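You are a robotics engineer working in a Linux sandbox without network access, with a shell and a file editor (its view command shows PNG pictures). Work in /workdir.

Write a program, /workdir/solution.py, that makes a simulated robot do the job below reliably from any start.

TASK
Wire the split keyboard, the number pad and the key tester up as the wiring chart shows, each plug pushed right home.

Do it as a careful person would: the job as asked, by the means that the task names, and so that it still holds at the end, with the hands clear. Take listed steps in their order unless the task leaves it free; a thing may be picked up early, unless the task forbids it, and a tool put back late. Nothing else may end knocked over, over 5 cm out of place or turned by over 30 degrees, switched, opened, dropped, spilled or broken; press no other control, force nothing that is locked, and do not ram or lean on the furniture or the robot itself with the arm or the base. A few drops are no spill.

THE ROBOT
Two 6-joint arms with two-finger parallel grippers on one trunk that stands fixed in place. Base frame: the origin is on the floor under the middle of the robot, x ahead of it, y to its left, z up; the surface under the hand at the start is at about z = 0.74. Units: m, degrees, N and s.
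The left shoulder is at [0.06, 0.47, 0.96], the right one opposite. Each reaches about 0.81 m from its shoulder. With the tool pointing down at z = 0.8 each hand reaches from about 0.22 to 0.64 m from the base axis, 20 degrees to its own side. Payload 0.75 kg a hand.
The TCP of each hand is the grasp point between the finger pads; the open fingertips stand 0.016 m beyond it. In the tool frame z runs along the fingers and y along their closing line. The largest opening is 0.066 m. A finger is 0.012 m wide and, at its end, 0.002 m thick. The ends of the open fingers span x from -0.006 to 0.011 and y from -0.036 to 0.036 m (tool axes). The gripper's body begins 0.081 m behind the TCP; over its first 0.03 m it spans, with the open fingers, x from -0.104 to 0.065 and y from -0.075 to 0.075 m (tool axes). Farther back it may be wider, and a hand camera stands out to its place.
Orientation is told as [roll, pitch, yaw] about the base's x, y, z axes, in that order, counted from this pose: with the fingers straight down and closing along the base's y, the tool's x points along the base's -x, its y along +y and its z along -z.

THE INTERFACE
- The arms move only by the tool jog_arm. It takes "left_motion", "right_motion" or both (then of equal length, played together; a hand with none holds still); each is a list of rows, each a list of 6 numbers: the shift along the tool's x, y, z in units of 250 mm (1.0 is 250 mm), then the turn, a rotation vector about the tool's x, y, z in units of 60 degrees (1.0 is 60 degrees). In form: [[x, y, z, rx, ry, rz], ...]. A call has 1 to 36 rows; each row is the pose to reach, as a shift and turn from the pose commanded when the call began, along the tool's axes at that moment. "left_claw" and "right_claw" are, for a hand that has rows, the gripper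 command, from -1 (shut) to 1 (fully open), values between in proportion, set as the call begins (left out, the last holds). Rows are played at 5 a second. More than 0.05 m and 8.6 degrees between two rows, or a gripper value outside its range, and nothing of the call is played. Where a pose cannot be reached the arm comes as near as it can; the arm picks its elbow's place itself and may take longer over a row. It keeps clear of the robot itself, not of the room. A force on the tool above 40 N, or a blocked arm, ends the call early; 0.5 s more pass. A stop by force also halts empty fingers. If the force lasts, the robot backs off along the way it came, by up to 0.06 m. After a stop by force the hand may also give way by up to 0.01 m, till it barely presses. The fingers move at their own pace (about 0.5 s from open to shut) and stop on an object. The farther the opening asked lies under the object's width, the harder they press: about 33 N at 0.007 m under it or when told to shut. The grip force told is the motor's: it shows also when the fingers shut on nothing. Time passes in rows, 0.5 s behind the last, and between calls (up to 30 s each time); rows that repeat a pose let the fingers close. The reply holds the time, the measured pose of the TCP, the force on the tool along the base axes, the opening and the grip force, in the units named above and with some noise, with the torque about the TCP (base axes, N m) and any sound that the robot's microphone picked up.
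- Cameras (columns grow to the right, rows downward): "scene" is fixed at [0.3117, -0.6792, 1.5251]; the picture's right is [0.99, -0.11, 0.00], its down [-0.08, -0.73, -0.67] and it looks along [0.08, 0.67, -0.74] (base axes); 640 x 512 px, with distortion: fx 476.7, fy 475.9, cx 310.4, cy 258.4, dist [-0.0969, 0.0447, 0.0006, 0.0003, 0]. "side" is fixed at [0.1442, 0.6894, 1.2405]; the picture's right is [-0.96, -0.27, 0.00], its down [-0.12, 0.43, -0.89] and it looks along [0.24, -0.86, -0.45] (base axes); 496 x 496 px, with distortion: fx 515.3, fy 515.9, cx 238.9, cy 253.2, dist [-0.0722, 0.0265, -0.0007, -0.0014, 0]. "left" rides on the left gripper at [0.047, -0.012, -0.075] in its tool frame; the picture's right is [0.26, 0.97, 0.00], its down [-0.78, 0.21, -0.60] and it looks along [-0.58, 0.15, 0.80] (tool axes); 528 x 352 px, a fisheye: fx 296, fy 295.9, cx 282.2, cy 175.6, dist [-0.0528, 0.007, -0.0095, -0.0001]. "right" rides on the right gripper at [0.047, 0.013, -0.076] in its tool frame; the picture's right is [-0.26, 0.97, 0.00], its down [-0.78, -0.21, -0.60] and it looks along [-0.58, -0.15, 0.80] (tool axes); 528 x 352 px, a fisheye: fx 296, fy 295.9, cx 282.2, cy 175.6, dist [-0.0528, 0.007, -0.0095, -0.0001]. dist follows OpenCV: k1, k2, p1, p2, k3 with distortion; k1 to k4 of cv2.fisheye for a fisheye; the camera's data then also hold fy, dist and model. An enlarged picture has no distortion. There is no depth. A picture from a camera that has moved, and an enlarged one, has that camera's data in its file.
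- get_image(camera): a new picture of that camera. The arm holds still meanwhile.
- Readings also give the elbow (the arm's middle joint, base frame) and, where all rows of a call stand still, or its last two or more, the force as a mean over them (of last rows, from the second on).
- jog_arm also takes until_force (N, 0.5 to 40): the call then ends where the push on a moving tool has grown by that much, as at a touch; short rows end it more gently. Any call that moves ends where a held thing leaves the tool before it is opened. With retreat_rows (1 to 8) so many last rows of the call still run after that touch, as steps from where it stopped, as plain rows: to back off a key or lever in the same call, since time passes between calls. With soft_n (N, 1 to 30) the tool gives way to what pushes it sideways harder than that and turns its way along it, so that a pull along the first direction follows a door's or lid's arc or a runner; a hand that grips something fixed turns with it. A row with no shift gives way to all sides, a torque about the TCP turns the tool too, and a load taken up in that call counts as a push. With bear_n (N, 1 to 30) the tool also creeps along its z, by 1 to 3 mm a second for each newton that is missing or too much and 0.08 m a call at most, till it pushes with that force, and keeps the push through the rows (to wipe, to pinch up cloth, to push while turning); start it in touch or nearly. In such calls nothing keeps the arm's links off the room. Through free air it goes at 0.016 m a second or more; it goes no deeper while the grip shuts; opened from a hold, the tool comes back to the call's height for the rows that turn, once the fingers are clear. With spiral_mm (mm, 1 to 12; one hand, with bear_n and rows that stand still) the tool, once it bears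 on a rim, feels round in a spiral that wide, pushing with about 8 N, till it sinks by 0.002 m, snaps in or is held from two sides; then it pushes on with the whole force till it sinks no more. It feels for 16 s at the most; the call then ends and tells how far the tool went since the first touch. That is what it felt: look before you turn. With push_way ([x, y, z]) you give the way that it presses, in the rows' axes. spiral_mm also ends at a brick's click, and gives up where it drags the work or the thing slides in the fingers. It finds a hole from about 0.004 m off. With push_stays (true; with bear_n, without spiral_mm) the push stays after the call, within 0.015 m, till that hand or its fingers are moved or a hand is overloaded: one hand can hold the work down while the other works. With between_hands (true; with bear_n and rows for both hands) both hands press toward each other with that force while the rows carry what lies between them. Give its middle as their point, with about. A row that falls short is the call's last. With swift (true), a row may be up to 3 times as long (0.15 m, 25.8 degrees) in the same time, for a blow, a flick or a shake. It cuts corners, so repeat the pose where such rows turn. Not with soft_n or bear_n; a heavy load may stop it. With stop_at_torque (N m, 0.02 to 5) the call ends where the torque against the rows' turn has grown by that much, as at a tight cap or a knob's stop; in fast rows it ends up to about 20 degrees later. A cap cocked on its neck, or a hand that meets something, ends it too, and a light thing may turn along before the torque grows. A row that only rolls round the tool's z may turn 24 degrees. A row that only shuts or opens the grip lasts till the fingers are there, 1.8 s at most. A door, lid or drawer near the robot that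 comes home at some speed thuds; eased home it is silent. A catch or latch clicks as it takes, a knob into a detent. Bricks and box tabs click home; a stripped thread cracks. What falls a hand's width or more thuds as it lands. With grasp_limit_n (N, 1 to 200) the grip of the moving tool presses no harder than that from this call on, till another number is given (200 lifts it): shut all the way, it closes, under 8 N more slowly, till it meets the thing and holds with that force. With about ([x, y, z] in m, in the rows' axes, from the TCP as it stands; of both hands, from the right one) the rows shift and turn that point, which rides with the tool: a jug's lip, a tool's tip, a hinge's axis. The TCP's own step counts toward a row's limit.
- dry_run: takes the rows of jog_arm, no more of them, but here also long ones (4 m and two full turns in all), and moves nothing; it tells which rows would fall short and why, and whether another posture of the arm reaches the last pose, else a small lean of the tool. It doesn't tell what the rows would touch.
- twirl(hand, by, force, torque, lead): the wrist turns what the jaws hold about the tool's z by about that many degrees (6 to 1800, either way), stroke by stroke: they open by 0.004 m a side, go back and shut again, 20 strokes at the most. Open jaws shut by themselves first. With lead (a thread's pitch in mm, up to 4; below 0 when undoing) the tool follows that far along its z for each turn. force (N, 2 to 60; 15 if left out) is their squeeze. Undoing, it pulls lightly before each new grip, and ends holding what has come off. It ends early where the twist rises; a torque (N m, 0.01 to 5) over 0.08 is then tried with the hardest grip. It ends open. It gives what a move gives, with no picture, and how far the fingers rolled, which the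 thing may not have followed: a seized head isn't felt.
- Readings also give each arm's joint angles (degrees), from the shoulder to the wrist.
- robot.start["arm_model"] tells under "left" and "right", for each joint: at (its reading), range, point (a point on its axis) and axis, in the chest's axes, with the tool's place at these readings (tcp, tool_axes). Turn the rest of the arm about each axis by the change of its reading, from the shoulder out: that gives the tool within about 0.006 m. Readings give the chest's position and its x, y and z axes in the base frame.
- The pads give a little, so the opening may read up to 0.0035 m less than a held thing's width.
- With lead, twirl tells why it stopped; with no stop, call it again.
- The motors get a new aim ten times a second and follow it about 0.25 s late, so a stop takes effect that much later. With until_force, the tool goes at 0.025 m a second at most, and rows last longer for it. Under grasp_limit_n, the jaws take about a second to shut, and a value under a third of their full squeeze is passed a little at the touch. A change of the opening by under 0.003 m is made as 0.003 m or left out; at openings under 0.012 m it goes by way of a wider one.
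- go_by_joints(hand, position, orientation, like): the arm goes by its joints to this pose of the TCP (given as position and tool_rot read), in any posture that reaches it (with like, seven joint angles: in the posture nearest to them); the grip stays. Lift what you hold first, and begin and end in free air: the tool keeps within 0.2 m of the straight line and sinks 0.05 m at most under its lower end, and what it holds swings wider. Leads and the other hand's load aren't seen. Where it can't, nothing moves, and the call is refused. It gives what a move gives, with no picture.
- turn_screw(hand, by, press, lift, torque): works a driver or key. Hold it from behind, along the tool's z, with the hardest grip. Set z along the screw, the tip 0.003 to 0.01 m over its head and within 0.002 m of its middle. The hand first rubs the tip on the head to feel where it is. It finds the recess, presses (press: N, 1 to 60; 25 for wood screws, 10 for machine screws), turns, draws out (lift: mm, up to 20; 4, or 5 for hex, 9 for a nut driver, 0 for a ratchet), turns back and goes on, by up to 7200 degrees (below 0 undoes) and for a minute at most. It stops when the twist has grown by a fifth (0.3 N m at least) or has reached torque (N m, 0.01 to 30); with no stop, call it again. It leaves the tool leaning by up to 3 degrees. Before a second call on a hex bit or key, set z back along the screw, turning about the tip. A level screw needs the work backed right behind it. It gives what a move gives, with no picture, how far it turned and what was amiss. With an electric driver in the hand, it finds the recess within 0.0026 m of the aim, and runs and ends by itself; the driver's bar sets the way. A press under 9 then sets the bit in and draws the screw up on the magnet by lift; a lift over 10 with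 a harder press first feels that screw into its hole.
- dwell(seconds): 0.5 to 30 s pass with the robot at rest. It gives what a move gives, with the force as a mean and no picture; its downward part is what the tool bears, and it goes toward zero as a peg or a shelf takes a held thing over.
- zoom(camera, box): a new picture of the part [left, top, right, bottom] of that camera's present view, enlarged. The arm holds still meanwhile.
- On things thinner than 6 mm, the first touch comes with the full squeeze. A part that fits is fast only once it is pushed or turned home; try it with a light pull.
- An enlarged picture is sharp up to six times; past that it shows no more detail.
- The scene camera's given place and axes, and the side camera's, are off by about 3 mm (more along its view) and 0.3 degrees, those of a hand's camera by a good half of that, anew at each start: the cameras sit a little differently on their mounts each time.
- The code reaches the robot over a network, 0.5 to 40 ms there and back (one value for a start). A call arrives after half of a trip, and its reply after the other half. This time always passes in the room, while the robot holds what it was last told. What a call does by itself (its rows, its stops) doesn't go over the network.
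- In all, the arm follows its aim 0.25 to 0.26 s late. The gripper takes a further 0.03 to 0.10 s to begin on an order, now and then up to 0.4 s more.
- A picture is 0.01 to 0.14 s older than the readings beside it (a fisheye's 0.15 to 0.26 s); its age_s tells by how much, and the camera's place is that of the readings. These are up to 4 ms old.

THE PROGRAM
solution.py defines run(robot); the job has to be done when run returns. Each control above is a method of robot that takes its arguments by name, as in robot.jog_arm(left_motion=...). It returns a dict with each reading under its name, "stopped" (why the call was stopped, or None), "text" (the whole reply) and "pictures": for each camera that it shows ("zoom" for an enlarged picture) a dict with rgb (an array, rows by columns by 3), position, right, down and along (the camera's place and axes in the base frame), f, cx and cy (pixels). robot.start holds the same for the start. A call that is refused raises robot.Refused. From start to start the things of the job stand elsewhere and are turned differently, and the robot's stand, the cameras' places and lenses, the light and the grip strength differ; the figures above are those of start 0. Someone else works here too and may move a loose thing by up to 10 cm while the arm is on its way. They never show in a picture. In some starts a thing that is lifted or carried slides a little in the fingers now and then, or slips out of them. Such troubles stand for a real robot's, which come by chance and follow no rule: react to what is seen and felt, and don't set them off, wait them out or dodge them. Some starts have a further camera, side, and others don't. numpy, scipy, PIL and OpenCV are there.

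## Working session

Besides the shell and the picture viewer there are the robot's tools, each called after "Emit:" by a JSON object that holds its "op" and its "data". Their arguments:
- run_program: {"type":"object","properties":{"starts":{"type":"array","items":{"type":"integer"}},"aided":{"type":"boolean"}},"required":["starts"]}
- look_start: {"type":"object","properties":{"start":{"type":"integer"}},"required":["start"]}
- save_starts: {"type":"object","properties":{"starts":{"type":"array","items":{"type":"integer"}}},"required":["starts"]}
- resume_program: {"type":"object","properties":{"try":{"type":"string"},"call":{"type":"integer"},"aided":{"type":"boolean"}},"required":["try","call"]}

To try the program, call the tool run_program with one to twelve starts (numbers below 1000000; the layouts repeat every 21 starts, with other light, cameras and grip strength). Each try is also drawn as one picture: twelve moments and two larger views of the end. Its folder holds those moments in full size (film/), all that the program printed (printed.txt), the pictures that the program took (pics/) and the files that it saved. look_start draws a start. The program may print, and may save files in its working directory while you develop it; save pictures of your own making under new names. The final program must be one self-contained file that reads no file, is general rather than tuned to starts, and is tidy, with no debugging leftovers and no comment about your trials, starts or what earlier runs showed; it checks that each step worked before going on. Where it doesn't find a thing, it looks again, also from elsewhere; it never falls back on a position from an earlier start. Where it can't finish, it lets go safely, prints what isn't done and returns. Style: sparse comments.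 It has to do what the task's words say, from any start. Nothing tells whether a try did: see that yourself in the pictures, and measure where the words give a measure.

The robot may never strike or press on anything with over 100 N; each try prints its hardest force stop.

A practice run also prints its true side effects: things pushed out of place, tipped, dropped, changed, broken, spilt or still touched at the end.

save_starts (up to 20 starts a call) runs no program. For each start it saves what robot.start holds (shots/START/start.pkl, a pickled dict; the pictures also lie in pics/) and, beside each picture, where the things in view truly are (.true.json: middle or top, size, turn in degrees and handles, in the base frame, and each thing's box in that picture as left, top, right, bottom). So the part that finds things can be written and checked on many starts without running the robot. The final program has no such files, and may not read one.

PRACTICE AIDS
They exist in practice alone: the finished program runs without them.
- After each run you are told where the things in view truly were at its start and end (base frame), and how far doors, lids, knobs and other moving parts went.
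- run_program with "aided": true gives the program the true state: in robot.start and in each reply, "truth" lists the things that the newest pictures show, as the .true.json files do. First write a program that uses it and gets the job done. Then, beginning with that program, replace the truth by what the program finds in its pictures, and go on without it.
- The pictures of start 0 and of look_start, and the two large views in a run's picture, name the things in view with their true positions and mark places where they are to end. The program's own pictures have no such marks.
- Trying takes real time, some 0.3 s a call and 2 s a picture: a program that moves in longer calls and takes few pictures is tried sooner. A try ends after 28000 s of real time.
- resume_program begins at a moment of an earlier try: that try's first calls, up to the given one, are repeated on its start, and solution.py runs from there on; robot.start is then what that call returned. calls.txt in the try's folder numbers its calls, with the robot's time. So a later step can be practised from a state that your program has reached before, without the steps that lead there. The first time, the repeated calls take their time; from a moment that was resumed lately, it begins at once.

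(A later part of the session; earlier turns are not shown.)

```bash
cd /workdir && wc -l src/*.py && cat src/60_job.py
```

```text
  164 src/10_geometry.py
  143 src/20_sockets.py
  153 src/30_plugs.py
  154 src/40_arm.py
   58 src/50_rig.py
  490 src/60_job.py
 1162 total


# The row of devices from left to right: half width, height, and the sockets' labels, kinds and places (mm).
DEVICES = {'power pack': (30, 66, [('OUT', 'barrel', 0)]),
           'key tester': (65, 55, [('POWER', 'barrel', 42), ('USB 1', 'usb_a', 0), ('USB 2', 'usb_a', -42)]),
           'number pad': (44, 41, [('USB', 'usb_c', 0)]),
           'main half': (65, 41, [('USB', 'usb_c', 35), ('LINK', 'jack', -40)]),
           'second half': (65, 41, [('LINK', 'jack', 40)])}
CHART = {'power pack OUT': 'red', 'key tester POWER': 'red', 'key tester USB 1': 'blue', 'main half USB': 'blue',
         'key tester USB 2': 'yellow', 'number pad USB': 'yellow', 'main half LINK': 'green', 'second half LINK': 'green'}
PITCHES = range(0, -41, -4)
NO_FORCE = np.zeros(3)
CARRY_HEIGHT = TABLE + 0.048


class Setback(Exception):
    """A step did not work; the hand lets go and the job is planned anew."""


class Socket:
    def __init__(self, device, label, kind, offset):
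        self.device, self.name, self.kind, self.offset = device, f'{device} {label}', kind, offset * MM
        self.colour, self.pin = CHART[self.name], PINS[kind][0] * MM
        self.pose, self.seated, self.misses = None, False, 0

    def face(self):
        """The middle of the device's front, at the table."""
        return self.pose @ shift(0, -self.offset, -SOCKET_HEIGHTS[self.kind])


def grasp_of(kind, pitch, back=None, flipped=False):
    """The tool in a plug's frame, with the fingertips reaching down to the plug's underside."""
    R = tool_axes(pitch, 180 * flipped)
    back = 13.5 + 0.35 * max(0, pitch + 12) if back is None else back
    tips = np.c_[FINGER[:2, 0], [0, 0], FINGER[:2, 1]] * MM
    drop = ((PAD - tips) @ R.T)[:, 2].max()
    return frame(R, np.array([-back * MM, 0, drop - BODIES[kind][2] / 2 * MM + 0.3 * MM]) - R @ PAD)


class Wiring:
    def __init__(self, robot):
        self.rig = Rig(robot)
        self.arms, self.look = self.rig.arms, self.rig.look
        self.sockets = [Socket(device, *entry) for device, (_, _, entries) in DEVICES.items() for entry in entries]
        self.loose, self.clutter, self.held = [], np.zeros((0, 2)), None

    # Getting about

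    def rise(self, arm, height=TABLE + 0.09):
        T = arm.pose()
        if T[2, 3] < height - 0.02:
            arm.step(shift(-0.01, 0, height - T[2, 3]) @ T, force=NO_FORCE, rest=0)

    def travel(self, arm, goal, claw=WIDE_OPEN):
        """Takes an empty hand to a goal, over the top of the cables."""
        for other in self.arms:
            if other is not arm:
                self.park(other)
        self.rise(arm)
        if not arm.anchored:
            arm.anchor(shift(z=0.03) @ arm.reading())
        here, via = arm.pose(), []
        if norm(here[:2, 3] - goal[:2, 3]) > 0.03:
            via = [shift(z=max(0.01, TABLE + 0.075 - goal[2, 3])) @ goal]
        if not arm.step(goal, via, claw=claw):
            raise Setback('the hand was stopped on its way')

    def park(self, arm):
        goal = frame(tool_axes(5), [0.32, arm.sign * 0.36, TABLE + 0.26])
        if norm(arm.pose()[:3, 3] - goal[:3, 3]) > 0.04:
            self.rise(arm)
            arm.step(goal, claw=WIDE_OPEN, rest=1)

    def easiest(self, goal_at, pitches=PITCHES, liked=-16):
        """The arm and the pitch that reach goal_at(pitch) best."""
        cost, k, pitch = min((arm.strain(goal_at(pitch)) + ((pitch - liked) / 12)**2, k, pitch)
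                             for k, arm in enumerate(self.arms) for pitch in pitches)
        if cost == np.inf:
            raise Setback('a place is out of reach')
        return self.arms[k], pitch

    def hits_devices(self, tool, opening):
        points = carry(tool, np.vstack([HAND, finger_points(-1, opening), finger_points(1, opening)]))
        for socket in self.sockets:
            half_width, height, _ = DEVICES[socket.device]
            x, y, z = carry(inv(socket.face()), points).T / MM
            if ((x > -2) & (np.abs(y) < half_width + 8) & (z < height + 8)).any():
                return True
        return False

    # Sockets

    def sockets_near(self, arm, T, depth, half_width, half_height):
        """The empty sockets about T. They stand upright, which tells the hand's true tilt."""
        view = self.look(arm, box_points(T, -depth, depth, half_width + 10, half_height + 5))
        found = find_sockets(view, T, depth, half_width, half_height)
        if found:
            weight = 1 if view.scale(T) > 4 else 0.6
            arm.twist = turned(weight * np.mean([turn_of(level(S)[:3, :3] @ S[:3, :3].T) for _, S in found], 0)) @ arm.twist
        found = [(kind, level(arm.pose() @ inv(view.tool) @ S)) for kind, S in found]
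        log('  sockets', *['%s %s %.1f' % (k, S[:3, 3] * 1e3, heading(S)) for k, S in found], angles(arm.twist))
        return found

    def survey(self):
        """Looks along the row till every socket is found."""
        found = []
        for x, z, first in ((0.36, 0.83, 0.37), (0.39, 0.82, 0.33), (0.33, 0.82, 0.41)):
            for arm in self.arms:
                for y in arm.sign * np.arange(first, 0, -0.085):
                    self.travel(arm, frame(tool_axes(-8), [x, y, z]))
                    for kind, S in self.sockets_near(arm, shift(0.51, y, TABLE + 0.021), 56, 68, 22):
                        found = [(k, T) for k, T in found if norm(T[:2, 3] - S[:2, 3]) > 0.026] + [(kind, S)]
            found.sort(key=lambda item: -item[1][1, 3])
            if [kind for kind, _ in found] == [socket.kind for socket in self.sockets]:
                for socket, (_, S) in zip(self.sockets, found):
                    socket.pose = S
                return
        raise Setback('not all sockets were found')

    def viewpoint(self, socket, pitch, aside=0.0, up=0.0):
        R = tool_axes(pitch, heading(socket.pose))
        height = 0.05 - SOCKET_HEIGHTS[socket.kind] + up
        return frame(R, carry(socket.pose, [-0.035, aside, height]) - R @ PAD)

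    def move_device(self, socket, S):
        change = S @ inv(socket.pose)
        for other in self.sockets:
            if other.device == socket.device:
                other.pose = level(change @ other.pose)

    def locate(self, arm, socket, pitch):
        """Measures an empty socket from near by, with the hand that will work on it."""
        for aside, up in ((0, 0), (0.018, 0.012), (-0.018, 0.025)):
            self.travel(arm, self.viewpoint(socket, pitch, aside, up))
            for kind, S in self.sockets_near(arm, socket.pose, 12, 22, 14):
                if kind == socket.kind and abs(S[1, 3] - socket.pose[1, 3]) < 0.021:
                    return self.move_device(socket, S)
        raise Setback(f'{socket.name} is not where it was')

    def square(self, socket):
        """Slides a device back against the rail, which then holds it against the plugs."""
        corner = np.array([FINGER[0, 0], 0, FINGER[0, 1]]) * MM

        def tool_at(pitch, x):
            R, face = tool_axes(pitch), socket.face()
            return frame(R, [x, face[1, 3], face[2, 3] + 0.019] - R @ corner)

        arm, pitch = self.easiest(lambda pitch: tool_at(pitch, socket.face()[0, 3] + 0.02), range(-12, -41, -4))
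        self.locate(arm, socket, pitch)
        x = socket.face()[0, 3]
        arm.step(tool_at(pitch, x - 0.016), [shift(z=0.03) @ tool_at(pitch, x - 0.016)], claw=0.038)
        arm.step(tool_at(pitch, x - 0.008))
        force, still, x = 0, 0, carry(arm.pose(), corner)[0]
        for _ in range(40):
            pushed = arm.step(tool_at(pitch, x + 0.005), force=force * EYE[0], rest=2)
            before, x = x, carry(arm.pose(), corner)[0]
            log('  square', force, carry(arm.pose(), corner) * 1e3, np.array(arm.value('contact_force')))
            if not pushed or (force >= 17 and x - before < 0.0015):
                break
            force += 3.5 * (x - before < 0.002 and force < 17)
        arm.step(tool_at(pitch, x - 0.02), [arm.pose()], force=NO_FORCE, rest=0)
        self.move_device(socket, shift(x, *socket.face()[1:3, 3]) @ inv(socket.face()) @ socket.pose)
        self.locate(arm, socket, pitch)

    # Loose plugs

    def pending(self):
        return [socket for socket in self.sockets if not socket.seated]

    def plugs_in(self, view, low, high, colours, leeway, height=TABLE + 5 * MM):
        floor = Floor(view, low, high, height)
        plugs = find_plugs(view, floor, colours, leeway)
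        for socket in self.sockets:
            if socket.seated:
                spot = view.pixels([-13 * MM, 0, 0], socket.pose)
                plugs = [plug for plug in plugs if (plug.colour, plug.kind) != (socket.colour, socket.kind)
                         or norm(view.pixels(plug.middle()) - spot) > 20 * view.scale(socket.pose)]
        return floor, plugs

    def sweep(self):
        """Looks over the table for the plugs that are still loose."""
        wanted = [(socket.colour, socket.kind) for socket in self.pending()]
        colours = sorted({colour for colour, _ in wanted})
        known = [plug.middle()[1] for plug in self.loose if (plug.colour, plug.kind) in wanted] or [0.4]
        front = max(socket.pose[0, 3] for socket in self.sockets)
        plugs, self.clutter = [], np.zeros((0, 2))
        rows = np.arange(0.36, -0.37, -0.18)
        first = sorted(rows, key=lambda y: min(np.abs(np.array(known) - y)) > 0.11)
        for y, x, height in [(y, 0.32, 0.26) for y in first] + [(y, 0.35, 0.19) for y in rows[:-1] - 0.09]:
            arm = self.arms[int(y < 0)]
            self.travel(arm, frame(tool_axes(5), [x, y, TABLE + height]))
            view = self.look(arm, box_points(shift(front, y, TABLE), 260 - front / MM, 0, 115, 0))
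            floor, seen = self.plugs_in(view, (0.22, y - 0.14), (front + 0.008, y + 0.14), colours,
                                        spread([6, 6, 4], [3, 3, 12]))
            self.clutter = np.vstack([self.clutter, floor.points[floor.coloured][::5]])
            seen, plugs = sorted(plugs + seen, key=lambda plug: -plug.quality), []
            for plug in seen:
                same = [other for other in plugs if other.colour == plug.colour]
                if (sum(other.kind == plug.kind for other in same) < wanted.count((plug.colour, plug.kind))
                        and all(norm(other.middle() - plug.middle()) > 0.03 for other in same)):
                    plugs.append(plug)
            if sum(plug.quality > 2 for plug in plugs) == len(wanted):
                break
        self.loose = plugs

    def refind(self, arm, plug, radius, leeway):
        middle = plug.middle()
        view = self.look(arm, box_points(shift(*middle), -radius, radius, radius, 0))
        reach = (radius + 30) * MM
        floor, plugs = self.plugs_in(view, middle[:2] - reach, middle[:2] + reach, [plug.colour], leeway, middle[2])
        plugs = [other for other in plugs if other.kind == plug.kind and norm(other.middle() - middle) < radius * MM]
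        if not plugs:
            raise Setback(f'the {plug.colour} plug is not where it was')
        plug.pose = max(plugs, key=lambda other: other.quality - 10 * norm(other.middle() - middle)).pose
        return floor

    def pick(self, arm, plug, pitch, flipped=False):
        width = BODIES[plug.kind][1] * MM
        grasp = grasp_of(plug.kind, pitch, flipped=flipped)
        self.travel(arm, level(plug.pose) @ grasp @ shift(z=-0.08))
        self.refind(arm, plug, 42, spread([6, 6, 8], [4, 4, 12]))
        for _ in range(3):
            before = level(plug.pose)
            arm.step(shift(z=0.018) @ before @ grasp, claw=width + 0.024)
            floor = self.refind(arm, plug, 22, spread([6, 6, 6], [5, 5, 12]))
            if (np.abs(gap(before, level(plug.pose))) < spread(7, 5)).all():
                break
        goal = level(plug.pose) @ grasp
        arm.step(shift(z=0.012) @ goal, claw=width + 0.009)
        for up in (0.007, 0.0):
            arm.nudge(PAD, carry(goal, PAD) + up * UP, learn=up > 0)
            log('  down', (inv(goal) @ arm.pose() @ shift(*PAD))[:3, 3] * 1e3 - PAD * 1e3)
        arm.grip(0)
        self.held = plug
        plug.in_hand = inv(arm.pose()) @ plug.pose
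        plug.in_hand[1, 3] = arm.finger_offset
        log('  grip', arm.value('width') * 1e3, arm.value('grip_force'))
        if abs(arm.value('width') - width + 1.2 * MM) > 1.6 * MM:
            raise Setback(f'the {plug.colour} plug was not gripped cleanly')
        arm.step(shift(-0.01, 0, max(0.02, CARRY_HEIGHT - plug.pose[2, 3])) @ arm.pose(), force=NO_FORCE, pace=0.015)

    def sight(self, arm, plug, socket=None, search=7):
        """Measures the plug in the fingers, and the socket through the gap between them."""
        if arm.value('width') < 0.005:
            self.held = None
            raise Setback(f'the {plug.colour} plug slipped out')
        H = plug.in_hand
        points = box_points(arm.pose() @ H, -32, PINS[plug.kind][0], 8, 6)
        view = self.look(arm, np.vstack([points, box_points(socket.pose, 0, 0, 8, 9)]) if socket else points)
        flat = frame(FINGERS_DOWN @ euler(0, np.degrees(np.arctan2(H[2, 0], -H[0, 0]))), H[:3, 3])
        fits = []
        for x, z, tilt in ((0, 0, 0), (4, 0, 0), (-4, 0, 0), (0, -4, 0), (0, -3, 14), (0, 3, -14), (8, -3, 0)):
            start = view.tool @ flat @ frame(euler(0, tilt), [x * MM, 0, z * MM])
            fits.append(fit_plug(view, start, plug.colour, plug.kind, spread(3, [1, 6, 1]), 2.5))
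            if fits[-1][1] > 0.72:
                break
        P, share = max(fits, key=lambda fit: fit[1])
        if share < 0.4:
            raise Setback(f'the {plug.colour} plug does not sit in the fingers')
        plug.in_hand = H = inv(view.tool) @ P
        arm.finger_offset = float(np.clip(H[1, 3], -0.003, 0.003))
        log('  hand', H[:3, 3] * 1e3, angles(FINGERS_DOWN @ H[:3, :3]), '%.2f' % share, len(fits))
        if not socket:
            return False
        hide_fingers(view, arm.value('width'), arm.finger_offset, 0.4 * MM)
        for cloud in (body_points(plug.kind), pin_points(plug.kind)):
            view.hide(view.pixels(cloud, P), 0.5 * view.scale(P))
        for score, S in search_face(view, socket.pose, [socket.kind], search, search, (0,), 0.2)[:2]:
            S, share = fit_socket(view, S, socket.kind, spread(2.5, [0.5, 0.3, 1.5]), 1.0)
            log('  sock', (inv(socket.pose) @ S)[:3, 3] * 1e3, '%.2f %.2f' % (score, share), np.array(likeness(view, S, socket.kind)) * 100,
                'TIP', carry(inv(S) @ P, [socket.pin, 0, 0]) * 1e3, angles(inv(S) @ P))
            if share > 0.7 and score > 0.6:
                socket.pose = S
                return True
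        return False

    def lay_down(self, arm, plug, spot):
        """Sets the held plug down on the table, where spot is its pose, and lets go."""
        tool = spot @ inv(plug.in_hand)
        lifted = shift(z=max(0, CARRY_HEIGHT - spot[2, 3]))
        arm.step(shift(z=0.003) @ tool, [lifted @ tool], force=NO_FORCE, pace=0.02)
        plug.pose = spot
        self.let_go(arm)

    def let_go(self, arm):
        arm.grip(min(arm.value('width') + 0.011, WIDE_OPEN))
        self.held = None
        arm.step(shift(-0.008, 0, 0.03) @ arm.pose(), force=NO_FORCE, rest=0, pace=0.015)

    # Plugging in

    def tip(self, arm, plug, socket):
        """The pin's tip in the socket's frame."""
        return carry(inv(socket.pose) @ arm.pose() @ plug.in_hand, [socket.pin, 0, 0])

    def tool_for(self, plug, socket, depth):
        return socket.pose @ shift(depth - socket.pin) @ inv(plug.in_hand)

    def line_up(self, arm, plug, socket):
        arm.step(self.tool_for(plug, socket, -0.013))
        if not self.sight(arm, plug, socket):
            raise Setback(f'{socket.name} does not show past the plug')
        arm.step(self.tool_for(plug, socket, -0.009))
        for depth in (-6.5, -4.5, -3.5, -3, -2.5, -2.5):
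            arm.nudge(carry(plug.in_hand, [socket.pin, 0, 0]), carry(socket.pose, [depth * MM, 0, 0]), learn=depth < -4)
            if depth in (-6.5, -3.5):
                self.sight(arm, plug, socket, 3)
            tip = self.tip(arm, plug, socket)
            log('  glide', depth, tip * 1e3)
            if depth > -5 and np.abs(tip[1:]).max() < 0.6 * MM:
                break
        arm.nudge(carry(plug.in_hand, [socket.pin, 0, 0]), carry(socket.pose, [1.0 * MM, 0, 0]), learn=False)

    def press(self, arm, plug, socket):
        """Pushes straight in, ever harder, till the plug snaps home. False where the pin has missed."""
        snaps = self.rig.snaps
        for force in (3, 7, 11, 15, 18, 21, 24, 27, 30):
            tip = self.tip(arm, plug, socket)
            if tip[0] < 3 * MM and self.sight(arm, plug, socket, 3):
                tip = self.tip(arm, plug, socket)
            log('  press', force, tip * 1e3, np.array(arm.value('contact_force')))
            if tip[0] < 1 * MM and (force > 21 or np.abs(tip[1:]).max() > 2.8 * MM):
                return False
            arm.step(self.tool_for(plug, socket, tip[0] + 1.5 * MM), force=force * socket.pose[:3, 0])
            if self.rig.snaps > snaps:
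                break
        log('  pressed', force, self.tip(arm, plug, socket) * 1e3, self.rig.snaps - snaps)
        return self.rig.snaps > snaps or self.tip(arm, plug, socket)[0] > socket.pin - 1.5 * MM

    def insert(self, arm, plug, socket):
        self.sight(arm, plug)
        before = self.tool_for(plug, socket, -0.022)
        above = shift(-0.008, 0, CARRY_HEIGHT - TABLE - SOCKET_HEIGHTS[socket.kind]) @ before
        if not arm.step(before, [above], pace=0.025):
            raise Setback('the hand was stopped on its way')
        self.sight(arm, plug, socket, 10)
        for _ in range(4):
            self.line_up(arm, plug, socket)
            home = self.press(arm, plug, socket)
            arm.step(arm.pose(), force=NO_FORCE, rest=1)
            if home:
                return self.let_go(arm)
            arm.step(shift(*socket.pose[:3, 0] * -0.012) @ arm.pose(), force=NO_FORCE)
        raise Setback(f'the plug did not go into {socket.name}')

    def shortfall(self, arm, socket, pitch):
        """How far the plug in a socket stands out from being home; None where no plug shows in it."""
        for aside, up in ((0, 0), (0.015, 0.015), (-0.015, 0.015)):
            self.travel(arm, shift(0.018) @ self.viewpoint(socket, pitch, aside, up))
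            view = self.look(arm, box_points(socket.pose, -45, 4, 20, 10))
            floor = Floor(view, socket.pose[:2, 3] - [0.07, 0.035], socket.pose[:2, 3] + [0.012, 0.035], socket.pose[2, 3])
            starts = [frame(socket.pose[:3, :3], T[:3, 3]) for _, T in floor.candidates(socket.colour)] + [socket.pose]
            P, share = max((fit_plug(view, T, socket.colour, socket.kind, spread(5, 3), 3) for T in starts), key=lambda fit: fit[1])
            for cloud in (body_points(socket.kind), pin_points(socket.kind) * [0.2, 1, 1]):
                view.hide(view.pixels(cloud, P), 0.4 * view.scale(P))
            fits = [fit_socket(view, P @ shift(x), None, spread(2, 1), 1.2) for x in np.arange(0, socket.pin, 2 * MM)]
            S, plate = max(fits, key=lambda fit: fit[1] + likeness(view, fit[0], socket.kind)[0])
            front, eye = carry(inv(S), [P[:3, 3], view.pose[:3, 3]])
            on_axis = front + (eye - front) * front[2] / (front[2] - eye[2])
            log('  check', socket.name, '%.2f %.2f' % (share, plate), np.array(likeness(view, S, socket.kind)) * 100, front * 1e3, on_axis * 1e3)
            if share > 0.5 and plate > 0.6 and abs(front[2]) < 4 * MM and abs(on_axis[1]) < 2 * MM:
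                socket.pose = frame(socket.pose[:3, :3], S[:3, 3])
                return -on_axis[0]
        return None

    # Planning

    def hold_cost(self, arm, pose, kind, pitch, flipped=False):
        tool = level(pose) @ grasp_of(kind, pitch, flipped=flipped)
        if self.hits_devices(tool, BODIES[kind][1] * MM + 0.009):
            return np.inf
        return arm.strain(tool) + 0.3 * arm.strain(shift(z=0.04) @ tool)

    def ways(self, socket):
        """The arms and pitches that can push a plug into this socket, as (cost, arm, pitch)."""
        ways = [(arm.strain(socket.pose @ grasp_of(socket.kind, pitch)) + ((pitch + 16) / 14)**2, arm, pitch)
                for arm in self.arms for pitch in PITCHES]
        return [way for way in ways if way[0] < np.inf]

    def best_way(self, pose, socket, ways):
        return min(((cost + self.hold_cost(arm, pose, socket.kind, pitch), arm, pitch) for cost, arm, pitch in ways),
                   key=lambda way: way[0], default=(np.inf, None, None))

    def blocks(self, pose, socket):
        x, y, _ = carry(inv(socket.pose) @ pose, np.outer([6, -13, -30], EYE[0]) * MM).T
        return SOCKET_HEIGHTS[socket.kind] < 0.02 and ((x > -0.062) & (np.abs(y) < 0.022)).any()

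    def free_spot(self, arm, plug, pitch, socket=None, flipped=False):
        """A clear place to lay a plug down; with a socket, one from which it can be plugged in there."""
        front = min(other.pose[0, 3] for other in self.sockets)
        ways = self.ways(socket) if socket else None
        here, spots = plug.middle(), []
        for x in front - np.array([0.045, 0.07, 0.095, 0.12]):
            for y in here[1] + np.arange(-0.16, 0.161, 0.02):
                spot = shift(x, y, TABLE + BODIES[plug.kind][2] / 2 * MM)
                crowd = (np.abs(self.clutter - [x - 0.013, y]) < [0.03, 0.022]).all(1).sum()
                cost = 12 * norm(spot[:2, 3] - here[:2]) + min(crowd / 12, 4)
                spots.append((cost + 4 * any(self.blocks(spot, other) for other in self.pending()), spot))
        best = (np.inf, None)
        for cost, spot in sorted(spots, key=lambda item: item[0]):
            if cost < best[0] and self.sockets[-1].pose[1, 3] - 0.08 < spot[1, 3] < self.sockets[0].pose[1, 3] + 0.02:
                cost += self.hold_cost(arm, spot, plug.kind, pitch, flipped)
                if cost < best[0] and socket:
                    cost += self.best_way(spot, socket, ways)[0]
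                best = min(best, (cost, spot), key=lambda item: item[0])
        return best[1]

    def shift_plug(self, plug, socket=None):
        """Moves a plug to a better place on the table."""
        holds = [(self.hold_cost(arm, plug.pose, plug.kind, pitch, flipped) + ((pitch + 10) / 20)**2 + 3 * flipped,
                  k, pitch, flipped) for k, arm in enumerate(self.arms) for pitch in PITCHES for flipped in (False, True)]
        for cost, k, pitch, flipped in sorted(holds)[:6]:
            spot = self.free_spot(self.arms[k], plug, pitch, socket, flipped) if cost < np.inf else None
            if spot is not None:
                log('SHIFT', plug.colour, k, pitch, flipped, spot[:3, 3] * 1e3)
                self.working = self.arms[k], pitch, flipped
                self.pick(self.arms[k], plug, pitch, flipped)
                return self.lay_down(self.arms[k], plug, spot)
        raise Setback(f'the {plug.colour} plug lies out of reach')

    def next_job(self):
        jobs = []
        for rank, socket in enumerate(self.sockets):
            mates = [plug for plug in self.loose if (plug.colour, plug.kind) == (socket.colour, socket.kind)]
            if socket.seated or not mates:
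                continue
            twin = next(other for other in self.sockets if other.colour == socket.colour and other is not socket)
            plug = max(mates, key=lambda plug: plug.middle()[1] * (socket.pose[1, 3] - twin.pose[1, 3]))
            cost, arm, pitch = self.best_way(plug.pose, socket, self.ways(socket))
            blockers = [other for other in self.loose if other is not plug and self.blocks(other.pose, socket)]
            order = (min(cost, 6) / 3 + 3 * len(blockers) + 2 * socket.misses - 1.5 * twin.seated + 0.2 * rank
                     + 1.5 * (socket.colour == 'blue') + 2 * max(0, 2.4 - plug.quality))
            jobs.append((order, socket, plug, arm if cost < 8 else None, pitch, blockers))
        if not jobs:
            raise Setback('no loose plug was found')
        return min(jobs, key=lambda job: job[0])[1:]

    def plug_next(self):
        self.sweep()
        socket, plug, arm, pitch, blockers = self.next_job()
        log('JOB', socket.name, plug.pose[:3, 3] * 1e3, angles(plug.pose), arm and arm.side, pitch, len(blockers))
        socket.misses += 1
        if blockers or not arm:
            self.shift_plug(*(blockers[:1] or (plug, socket)))
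            socket.misses -= 0.8
            return
        self.working = arm, pitch, False
        self.locate(arm, socket, pitch)
        self.pick(arm, plug, pitch)
        self.insert(arm, plug, socket)
        self.loose.remove(plug)
        shortfall = self.shortfall(arm, socket, pitch)
        socket.seated = shortfall is not None and shortfall < 1.2 * MM

    def recover(self):
        """Lays down whatever is held."""
        if self.held:
            plug, (arm, pitch, flipped) = self.held, self.working
            plug.pose = arm.pose() @ plug.in_hand
            spot = self.free_spot(arm, plug, pitch, None, flipped) if plug.pose[2, 3] > TABLE + 0.012 else None
            if spot is None:
                self.let_go(arm)
            else:
                arm.step(shift(-0.015, 0, 0.015) @ arm.pose(), force=NO_FORCE, rest=0)
                self.lay_down(arm, plug, spot)

    def run(self):
        self.survey()
        for device in DEVICES:
            self.square(min((socket for socket in self.sockets if socket.device == device), key=lambda s: abs(s.offset)))
        for _ in range(16):
            if not self.pending():
                break
            try:
                self.plug_next()
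            except Setback as setback:
                log('SETBACK', setback)
                self.recover()


def run(robot):
    wiring = Wiring(robot)
    try:
        wiring.run()
    except (Setback, robot.Refused) as problem:
        print('Stopped:', problem)
    for arm in wiring.arms:
        wiring.park(arm)
    for socket in wiring.pending():
        print(f'Not done: the {socket.colour} plug is not home in {socket.name}.')
```

```bash
cd /workdir && cat src/40_arm.py src/50_rig.py && cat work/dev.py work/build.sh
```

```text
JOINTS = [0, 1, 3, 4, 5, 6]
STIFFNESS = np.degrees([1.35, 5.0, 4.0, 1.15, 2.35, 1.0])  # N m a radian
PAD = np.array([2.5, 0, 11.0]) * MM
WIDE_OPEN = 0.066


def tool_axes(pitch=0.0, yaw=0.0):
    return euler(0, pitch, yaw) @ FINGERS_DOWN


class Arm:
    """One arm. A joint lags its command by sag + or - friction; both are learnt from free moves and fed forward."""

    def __init__(self, rig, side):
        self.rig, self.side = rig, side
        self.sign = 1 if side == 'left' else -1
        model, chest = rig.reply['arm_model'][side], np.array(rig.reply['chest position'])
        self.q0 = np.radians(model['at'])[JOINTS]
        self.limits = np.radians(model['range'])[JOINTS]
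        self.pivots = np.array(model['point'])[JOINTS] + chest
        self.axes = unit(np.array(model['axis'])[JOINTS])
        self.home = frame(Rotation.from_matrix(np.array(model['tool_axes']).T).as_matrix(), model['tcp'] + chest)
        self.command, self.aim, self.anchored = self.reading(), self.q0.copy(), False
        self.lag = np.radians([[0, 0.2], [-1.0, 0.7], [-0.6, 0.35], [0, 0.25], [0, 0.2], [0, 0.35]])
        self.doubt = np.array([np.diag(np.radians([0.6, 0.2])**2)] * 6)
        self.twist = EYE

    def value(self, name):
        return self.rig.reply[f'{self.side}_{name}']

    def reading(self):
        return frame(euler(*self.value('tool_rot')) @ FINGERS_DOWN, self.value('position'))

    def pose(self):
        """The reading, with the tilt that the camera has shown taken out."""
        T = self.reading()
        return frame(self.twist @ T[:3, :3], T[:3, 3])

    def as_read(self, T):
        return frame(self.twist.T @ T[:3, :3], T[:3, 3])

    def forward(self, q):
        T, axes, pivots = np.eye(4), [], []
        for axis, pivot, angle in zip(self.axes, self.pivots, q - self.q0):
            axes.append(T[:3, :3] @ axis)
            pivots.append(carry(T, pivot))
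            R = turned(axis * angle)
            T = T @ frame(R, pivot - R @ pivot)
        T = T @ self.home
        return T, np.vstack([np.cross(axes, T[:3, 3] - pivots).T, np.transpose(axes)])

    def solve(self, T, q):
        q = q.copy()
        for _ in range(40):
            here, J = self.forward(q)
            miss = np.r_[T[:3, 3] - here[:3, 3], cv2.Rodrigues(T[:3, :3] @ here[:3, :3].T)[0].ravel()]
            if np.abs(miss).max() < 2e-5:
                break
            step = np.linalg.solve(J.T @ J + 1e-5 * np.eye(6), J.T @ miss)
            q += step * min(1, 0.3 / np.abs(step).max())
            q[2] = max(q[2], 0.1)
        return q

    def joints(self):
        return self.solve(self.reading(), np.radians(self.value('joint angles'))[JOINTS])

    def strain(self, goal):
        """How near a goal is to a stretched elbow or a straight wrist; infinite where it is out of reach."""
        T = self.as_read(goal)
        q = self.solve(T, self.q0)
        _, _, elbow, forearm, wrist, _ = np.degrees(q)
        if (norm(gap(self.forward(q)[0], T)) > 1e-3 or elbow < 18 or wrist < 8 or abs(forearm) > 100
                or (q < self.limits[:, 0] + 0.12).any() or (q > self.limits[:, 1] - 0.12).any()):
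            return np.inf
        return (max(0, 42 - elbow) / 12)**2 + (max(0, 26 - wrist) / 8)**2

    def play(self, poses, claw=None, rest=3, pace=0.04):
        """Runs the command through these poses and lets the arm come to rest; False if it was stopped."""
        path = [self.command]
        for T in poses:
            start, step = path[-1], gap(path[-1], T)
            count = int(max(norm(step[:3]) / pace, np.degrees(norm(step[3:])) / 7)) + 1
            path += [stepped(start, step * (k + 1) / count) for k in range(count)]
        path = path[1:] + path[-1:] * rest
        grip = {} if claw is None else {self.side + '_claw': float(np.clip(2 * claw / WIDE_OPEN - 1, -1, 1))}
        for k in range(0, len(path), 36):
            part = path[k:k + 36]
            rows = [(gap(self.command, T) / np.repeat([0.25, np.pi / 3], 3)).tolist() for T in part]
            self.rig.call('jog_arm', **{self.side + '_motion': rows}, **grip)
            self.command = part[-1]
            if self.rig.reply['stopped']:
                self.command, self.aim, self.anchored = self.reading(), self.joints(), False
                return False
        return True

    def grip(self, opening):
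        self.play([self.command], claw=opening, rest=2)

    def learn(self, before, way):
        q = self.joints()
        lead, moved = self.aim - q, q - before
        travel = norm(moved[:3])
        for j in range(6):
            self.doubt[j] += np.diag(np.radians([0.05, 0.015])**2 + (travel * np.array([0.02, 0.002]))**2)
            h = np.array([1.0, way[j]])
            surprise = lead[j] - h @ self.lag[j]
            if way[j] and (moved[j] * way[j] > np.radians(0.08) or surprise * way[j] > 0):
                gain = self.doubt[j] @ h / (h @ self.doubt[j] @ h + np.radians(0.1)**2)
                self.lag[j] += gain * np.clip(surprise, -0.02, 0.02)
                self.doubt[j] -= np.outer(gain, h @ self.doubt[j])
        self.lag[:, 1] = np.clip(self.lag[:, 1], np.radians(0.08), np.radians(2))

    def step(self, goal, via=(), force=None, **options):
        """Moves to a goal. With force, the move is in touch, and the pads press with that force on top of it."""
        q = start = self.joints()
        path = []
        for T in via:
            q = self.solve(self.as_read(T), q)
            path.append(self.forward(q + self.lag[:, 0])[0])
        end = self.solve(self.as_read(goal), q)
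        way = np.sign(end - q) * (np.abs(end - q) > np.radians([0.05, 0.05, 0.05, 0.15, 0.15, 0.15]))
        self.aim = end + self.lag[:, 0] + way * self.lag[:, 1]
        if force is not None:
            T, J = self.forward(end)
            self.aim += J.T @ np.r_[force, np.cross(T[:3, :3] @ PAD, force)] / STIFFNESS
        done = self.play(path + [self.forward(self.aim)[0]], **options)
        if done and force is None and not via and norm(end - start) < 0.5:
            self.learn(start, way)
        return done

    def nudge(self, point, goal, learn=True):
        """Brings a point of the tool to a goal with the three big joints, while the wrist stays as it is."""
        q = self.joints()
        T, J = self.forward(q)
        here = carry(self.pose(), point)
        need = np.linalg.solve(J[:3, :3] + np.cross(J[3:, :3].T, here - T[:3, 3]).T, goal - here)
        way = np.r_[np.sign(need) * (np.abs(need) > np.radians(0.025)), 0, 0, 0]
        self.aim = q + np.r_[need, 0, 0, 0] + self.lag[:, 0] + way * self.lag[:, 1]
        done = self.play([self.forward(self.aim)[0]])
        if done and learn:
            self.learn(q, way)
        return done

    def anchor(self, goal):
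        """Goes to a pose in free air by the joints, after which the command is known outright."""
        try:
            self.rig.call('go_by_joints', hand=self.side, position=goal[:3, 3].tolist(),
                          orientation=angles(goal[:3, :3] @ FINGERS_DOWN).tolist(),
                          like=np.insert(np.degrees(self.solve(goal, self.q0)), 2, 0).tolist())
        except self.rig.robot.Refused:
            return
        self.command, self.anchored = goal, not self.rig.reply['stopped']


# Corners of a finger's inner face in the tool frame (x, z), and the finger's thickness there, in mm.
FINGER = np.array([[-3, 16.5, 2.5], [8.5, 16.5, 2.5], [-9, -20, 24], [20, -20, 24], [-16, -62, 45], [30, -62, 45]])
FINGER_LEAN = 0.075
HAND = np.array([[x, y, z] for x, z, half in ((-104, -81, 75), (65, -81, 75), (62, -66, 35), (80, -110, 75))
                 for y in (-half, 0, half)]) * MM


def finger_points(side, opening, offset=0.0, margin=0.0):
    x, z, thickness = FINGER.T * MM
    inner = np.c_[x, offset + side * (opening / 2 - margin + FINGER_LEAN * (z.max() - z)), z]
    cloud = np.vstack([inner, inner + np.outer(side * (thickness + 2 * margin), EYE[1])])
    return (cloud[:, None] + cloud[None]).reshape(-1, 3) / 2


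def hide_fingers(view, opening, offset, margin):
    view.hidden[:] = 0
    for side in (-1, 1):
        view.hide(view.pixels(finger_points(side, opening, offset, margin), view.tool))


def box_points(T, back, front, half_width, half_height):
    return carry(T, (CORNERS * [(front - back) / 2, half_width, half_height] + [(back + front) / 2, 0, 0]) * MM)


class Rig:
    """The robot with its two arms and their cameras."""

    def __init__(self, robot):
        self.robot, self.reply, self.snaps = robot, dict(robot.start), 0
        self.arms = [Arm(self, side) for side in ('left', 'right')]
        for arm in self.arms:
            arm.wide = wide = View(robot.start['pictures'][arm.side])
            arm.camera, arm.finger_offset = inv(arm.reading()) @ wide.pose, 0.0
            table = np.c_[patch(300, 440, -60, 60, 4) * MM + [0, arm.pose()[1, 3]], np.full(36 * 31, TABLE)]
            white = np.median(sample(wide.rgb, wide.pixels(table)[None])[0], axis=0) + 1
            arm.balance = np.clip(white.mean() / white, 0.75, 1.3).astype(np.float32)

    def call(self, name, **arguments):
        reply = getattr(self.robot, name)(**arguments)
        self.reply = {**self.reply, 'stopped': None, **reply}
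        self.snaps += any(sound in reply['text'] for sound in ('snap', 'click'))
        return reply

    def look(self, arm, points):
        """The hand camera's picture, enlarged to these points."""
        uv = arm.wide.lens(carry(inv(arm.pose() @ arm.camera), points))
        half = int(np.clip(np.ptp(uv, axis=0).max() / 2 + 6, 44, min(arm.wide.size) / 2 - 1))
        middle = np.clip((uv.min(0) + uv.max(0)) / 2, half, arm.wide.size - half).astype(int)
        box = np.r_[middle - half, middle + half].tolist()
        picture = self.call('zoom', camera=arm.side, box=box)['pictures']['zoom']
        view = View(picture)
        view.tool, view.balance = arm.pose(), arm.balance
        view.pose = view.tool @ arm.camera
        hide_fingers(view, arm.value('width'), arm.finger_offset, 1.2 * MM)
        log('pic', keep(picture, view, self, arm))
        return view


import pickle, time
_log = open('log.txt', 'w')
np.set_printoptions(precision=1, suppress=True, linewidth=200)
def log(*a):
    print(' '.join(' '.join(str(x).split()) if not isinstance(x, str) else x for x in a).replace('[ ', '['), file=_log, flush=True)
_n = [0]
def keep(picture, view, rig, arm):
    d = {k: v for k, v in rig.reply.items() if k not in ('pictures', 'arm_model')}
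    d.update(pose=view.pose, tool=view.tool, balance=view.balance, side=arm.side, offset=arm.finger_offset)
    p = dict(picture); p['rgb'] = cv2.imencode('.jpg', np.asarray(picture['rgb']), [1, 97, cv2.IMWRITE_JPEG_SAMPLING_FACTOR, cv2.IMWRITE_JPEG_SAMPLING_FACTOR_444])[1]
    pickle.dump((p, d), open('%03d_%s.pkl' % (_n[0], arm.side), 'wb'))
    _n[0] += 1
    return '%d call %d t %.0f' % (_n[0] - 1, _calls[0], rig.reply['time'])
_call = Rig.call
_calls = [0]
_last = {}
def _logged(self, name, **kw):
    _calls[0] += 1
    r = _call(self, name, **kw)
    extra = [l for l in r['text'].split('\n') if not l.startswith(('left', 'right', 'chest', 'time', 'every row', 'truth')) and not (l.startswith('stops so far') and not r.get('stopped'))]
    if extra and name not in ('zoom', 'get_image'): log('   [%d %s t=%.1f]' % (_calls[0], name, self.reply['time']), *[e[:200] for e in extra])
    return r
Rig.call = _logged
cd /workdir; cat src/[1-9]*.py work/dev.py > solution.py; python3 -m pyflakes solution.py 2>/dev/null; python3 -c "import ast;ast.parse(open('solution.py').read())"
```

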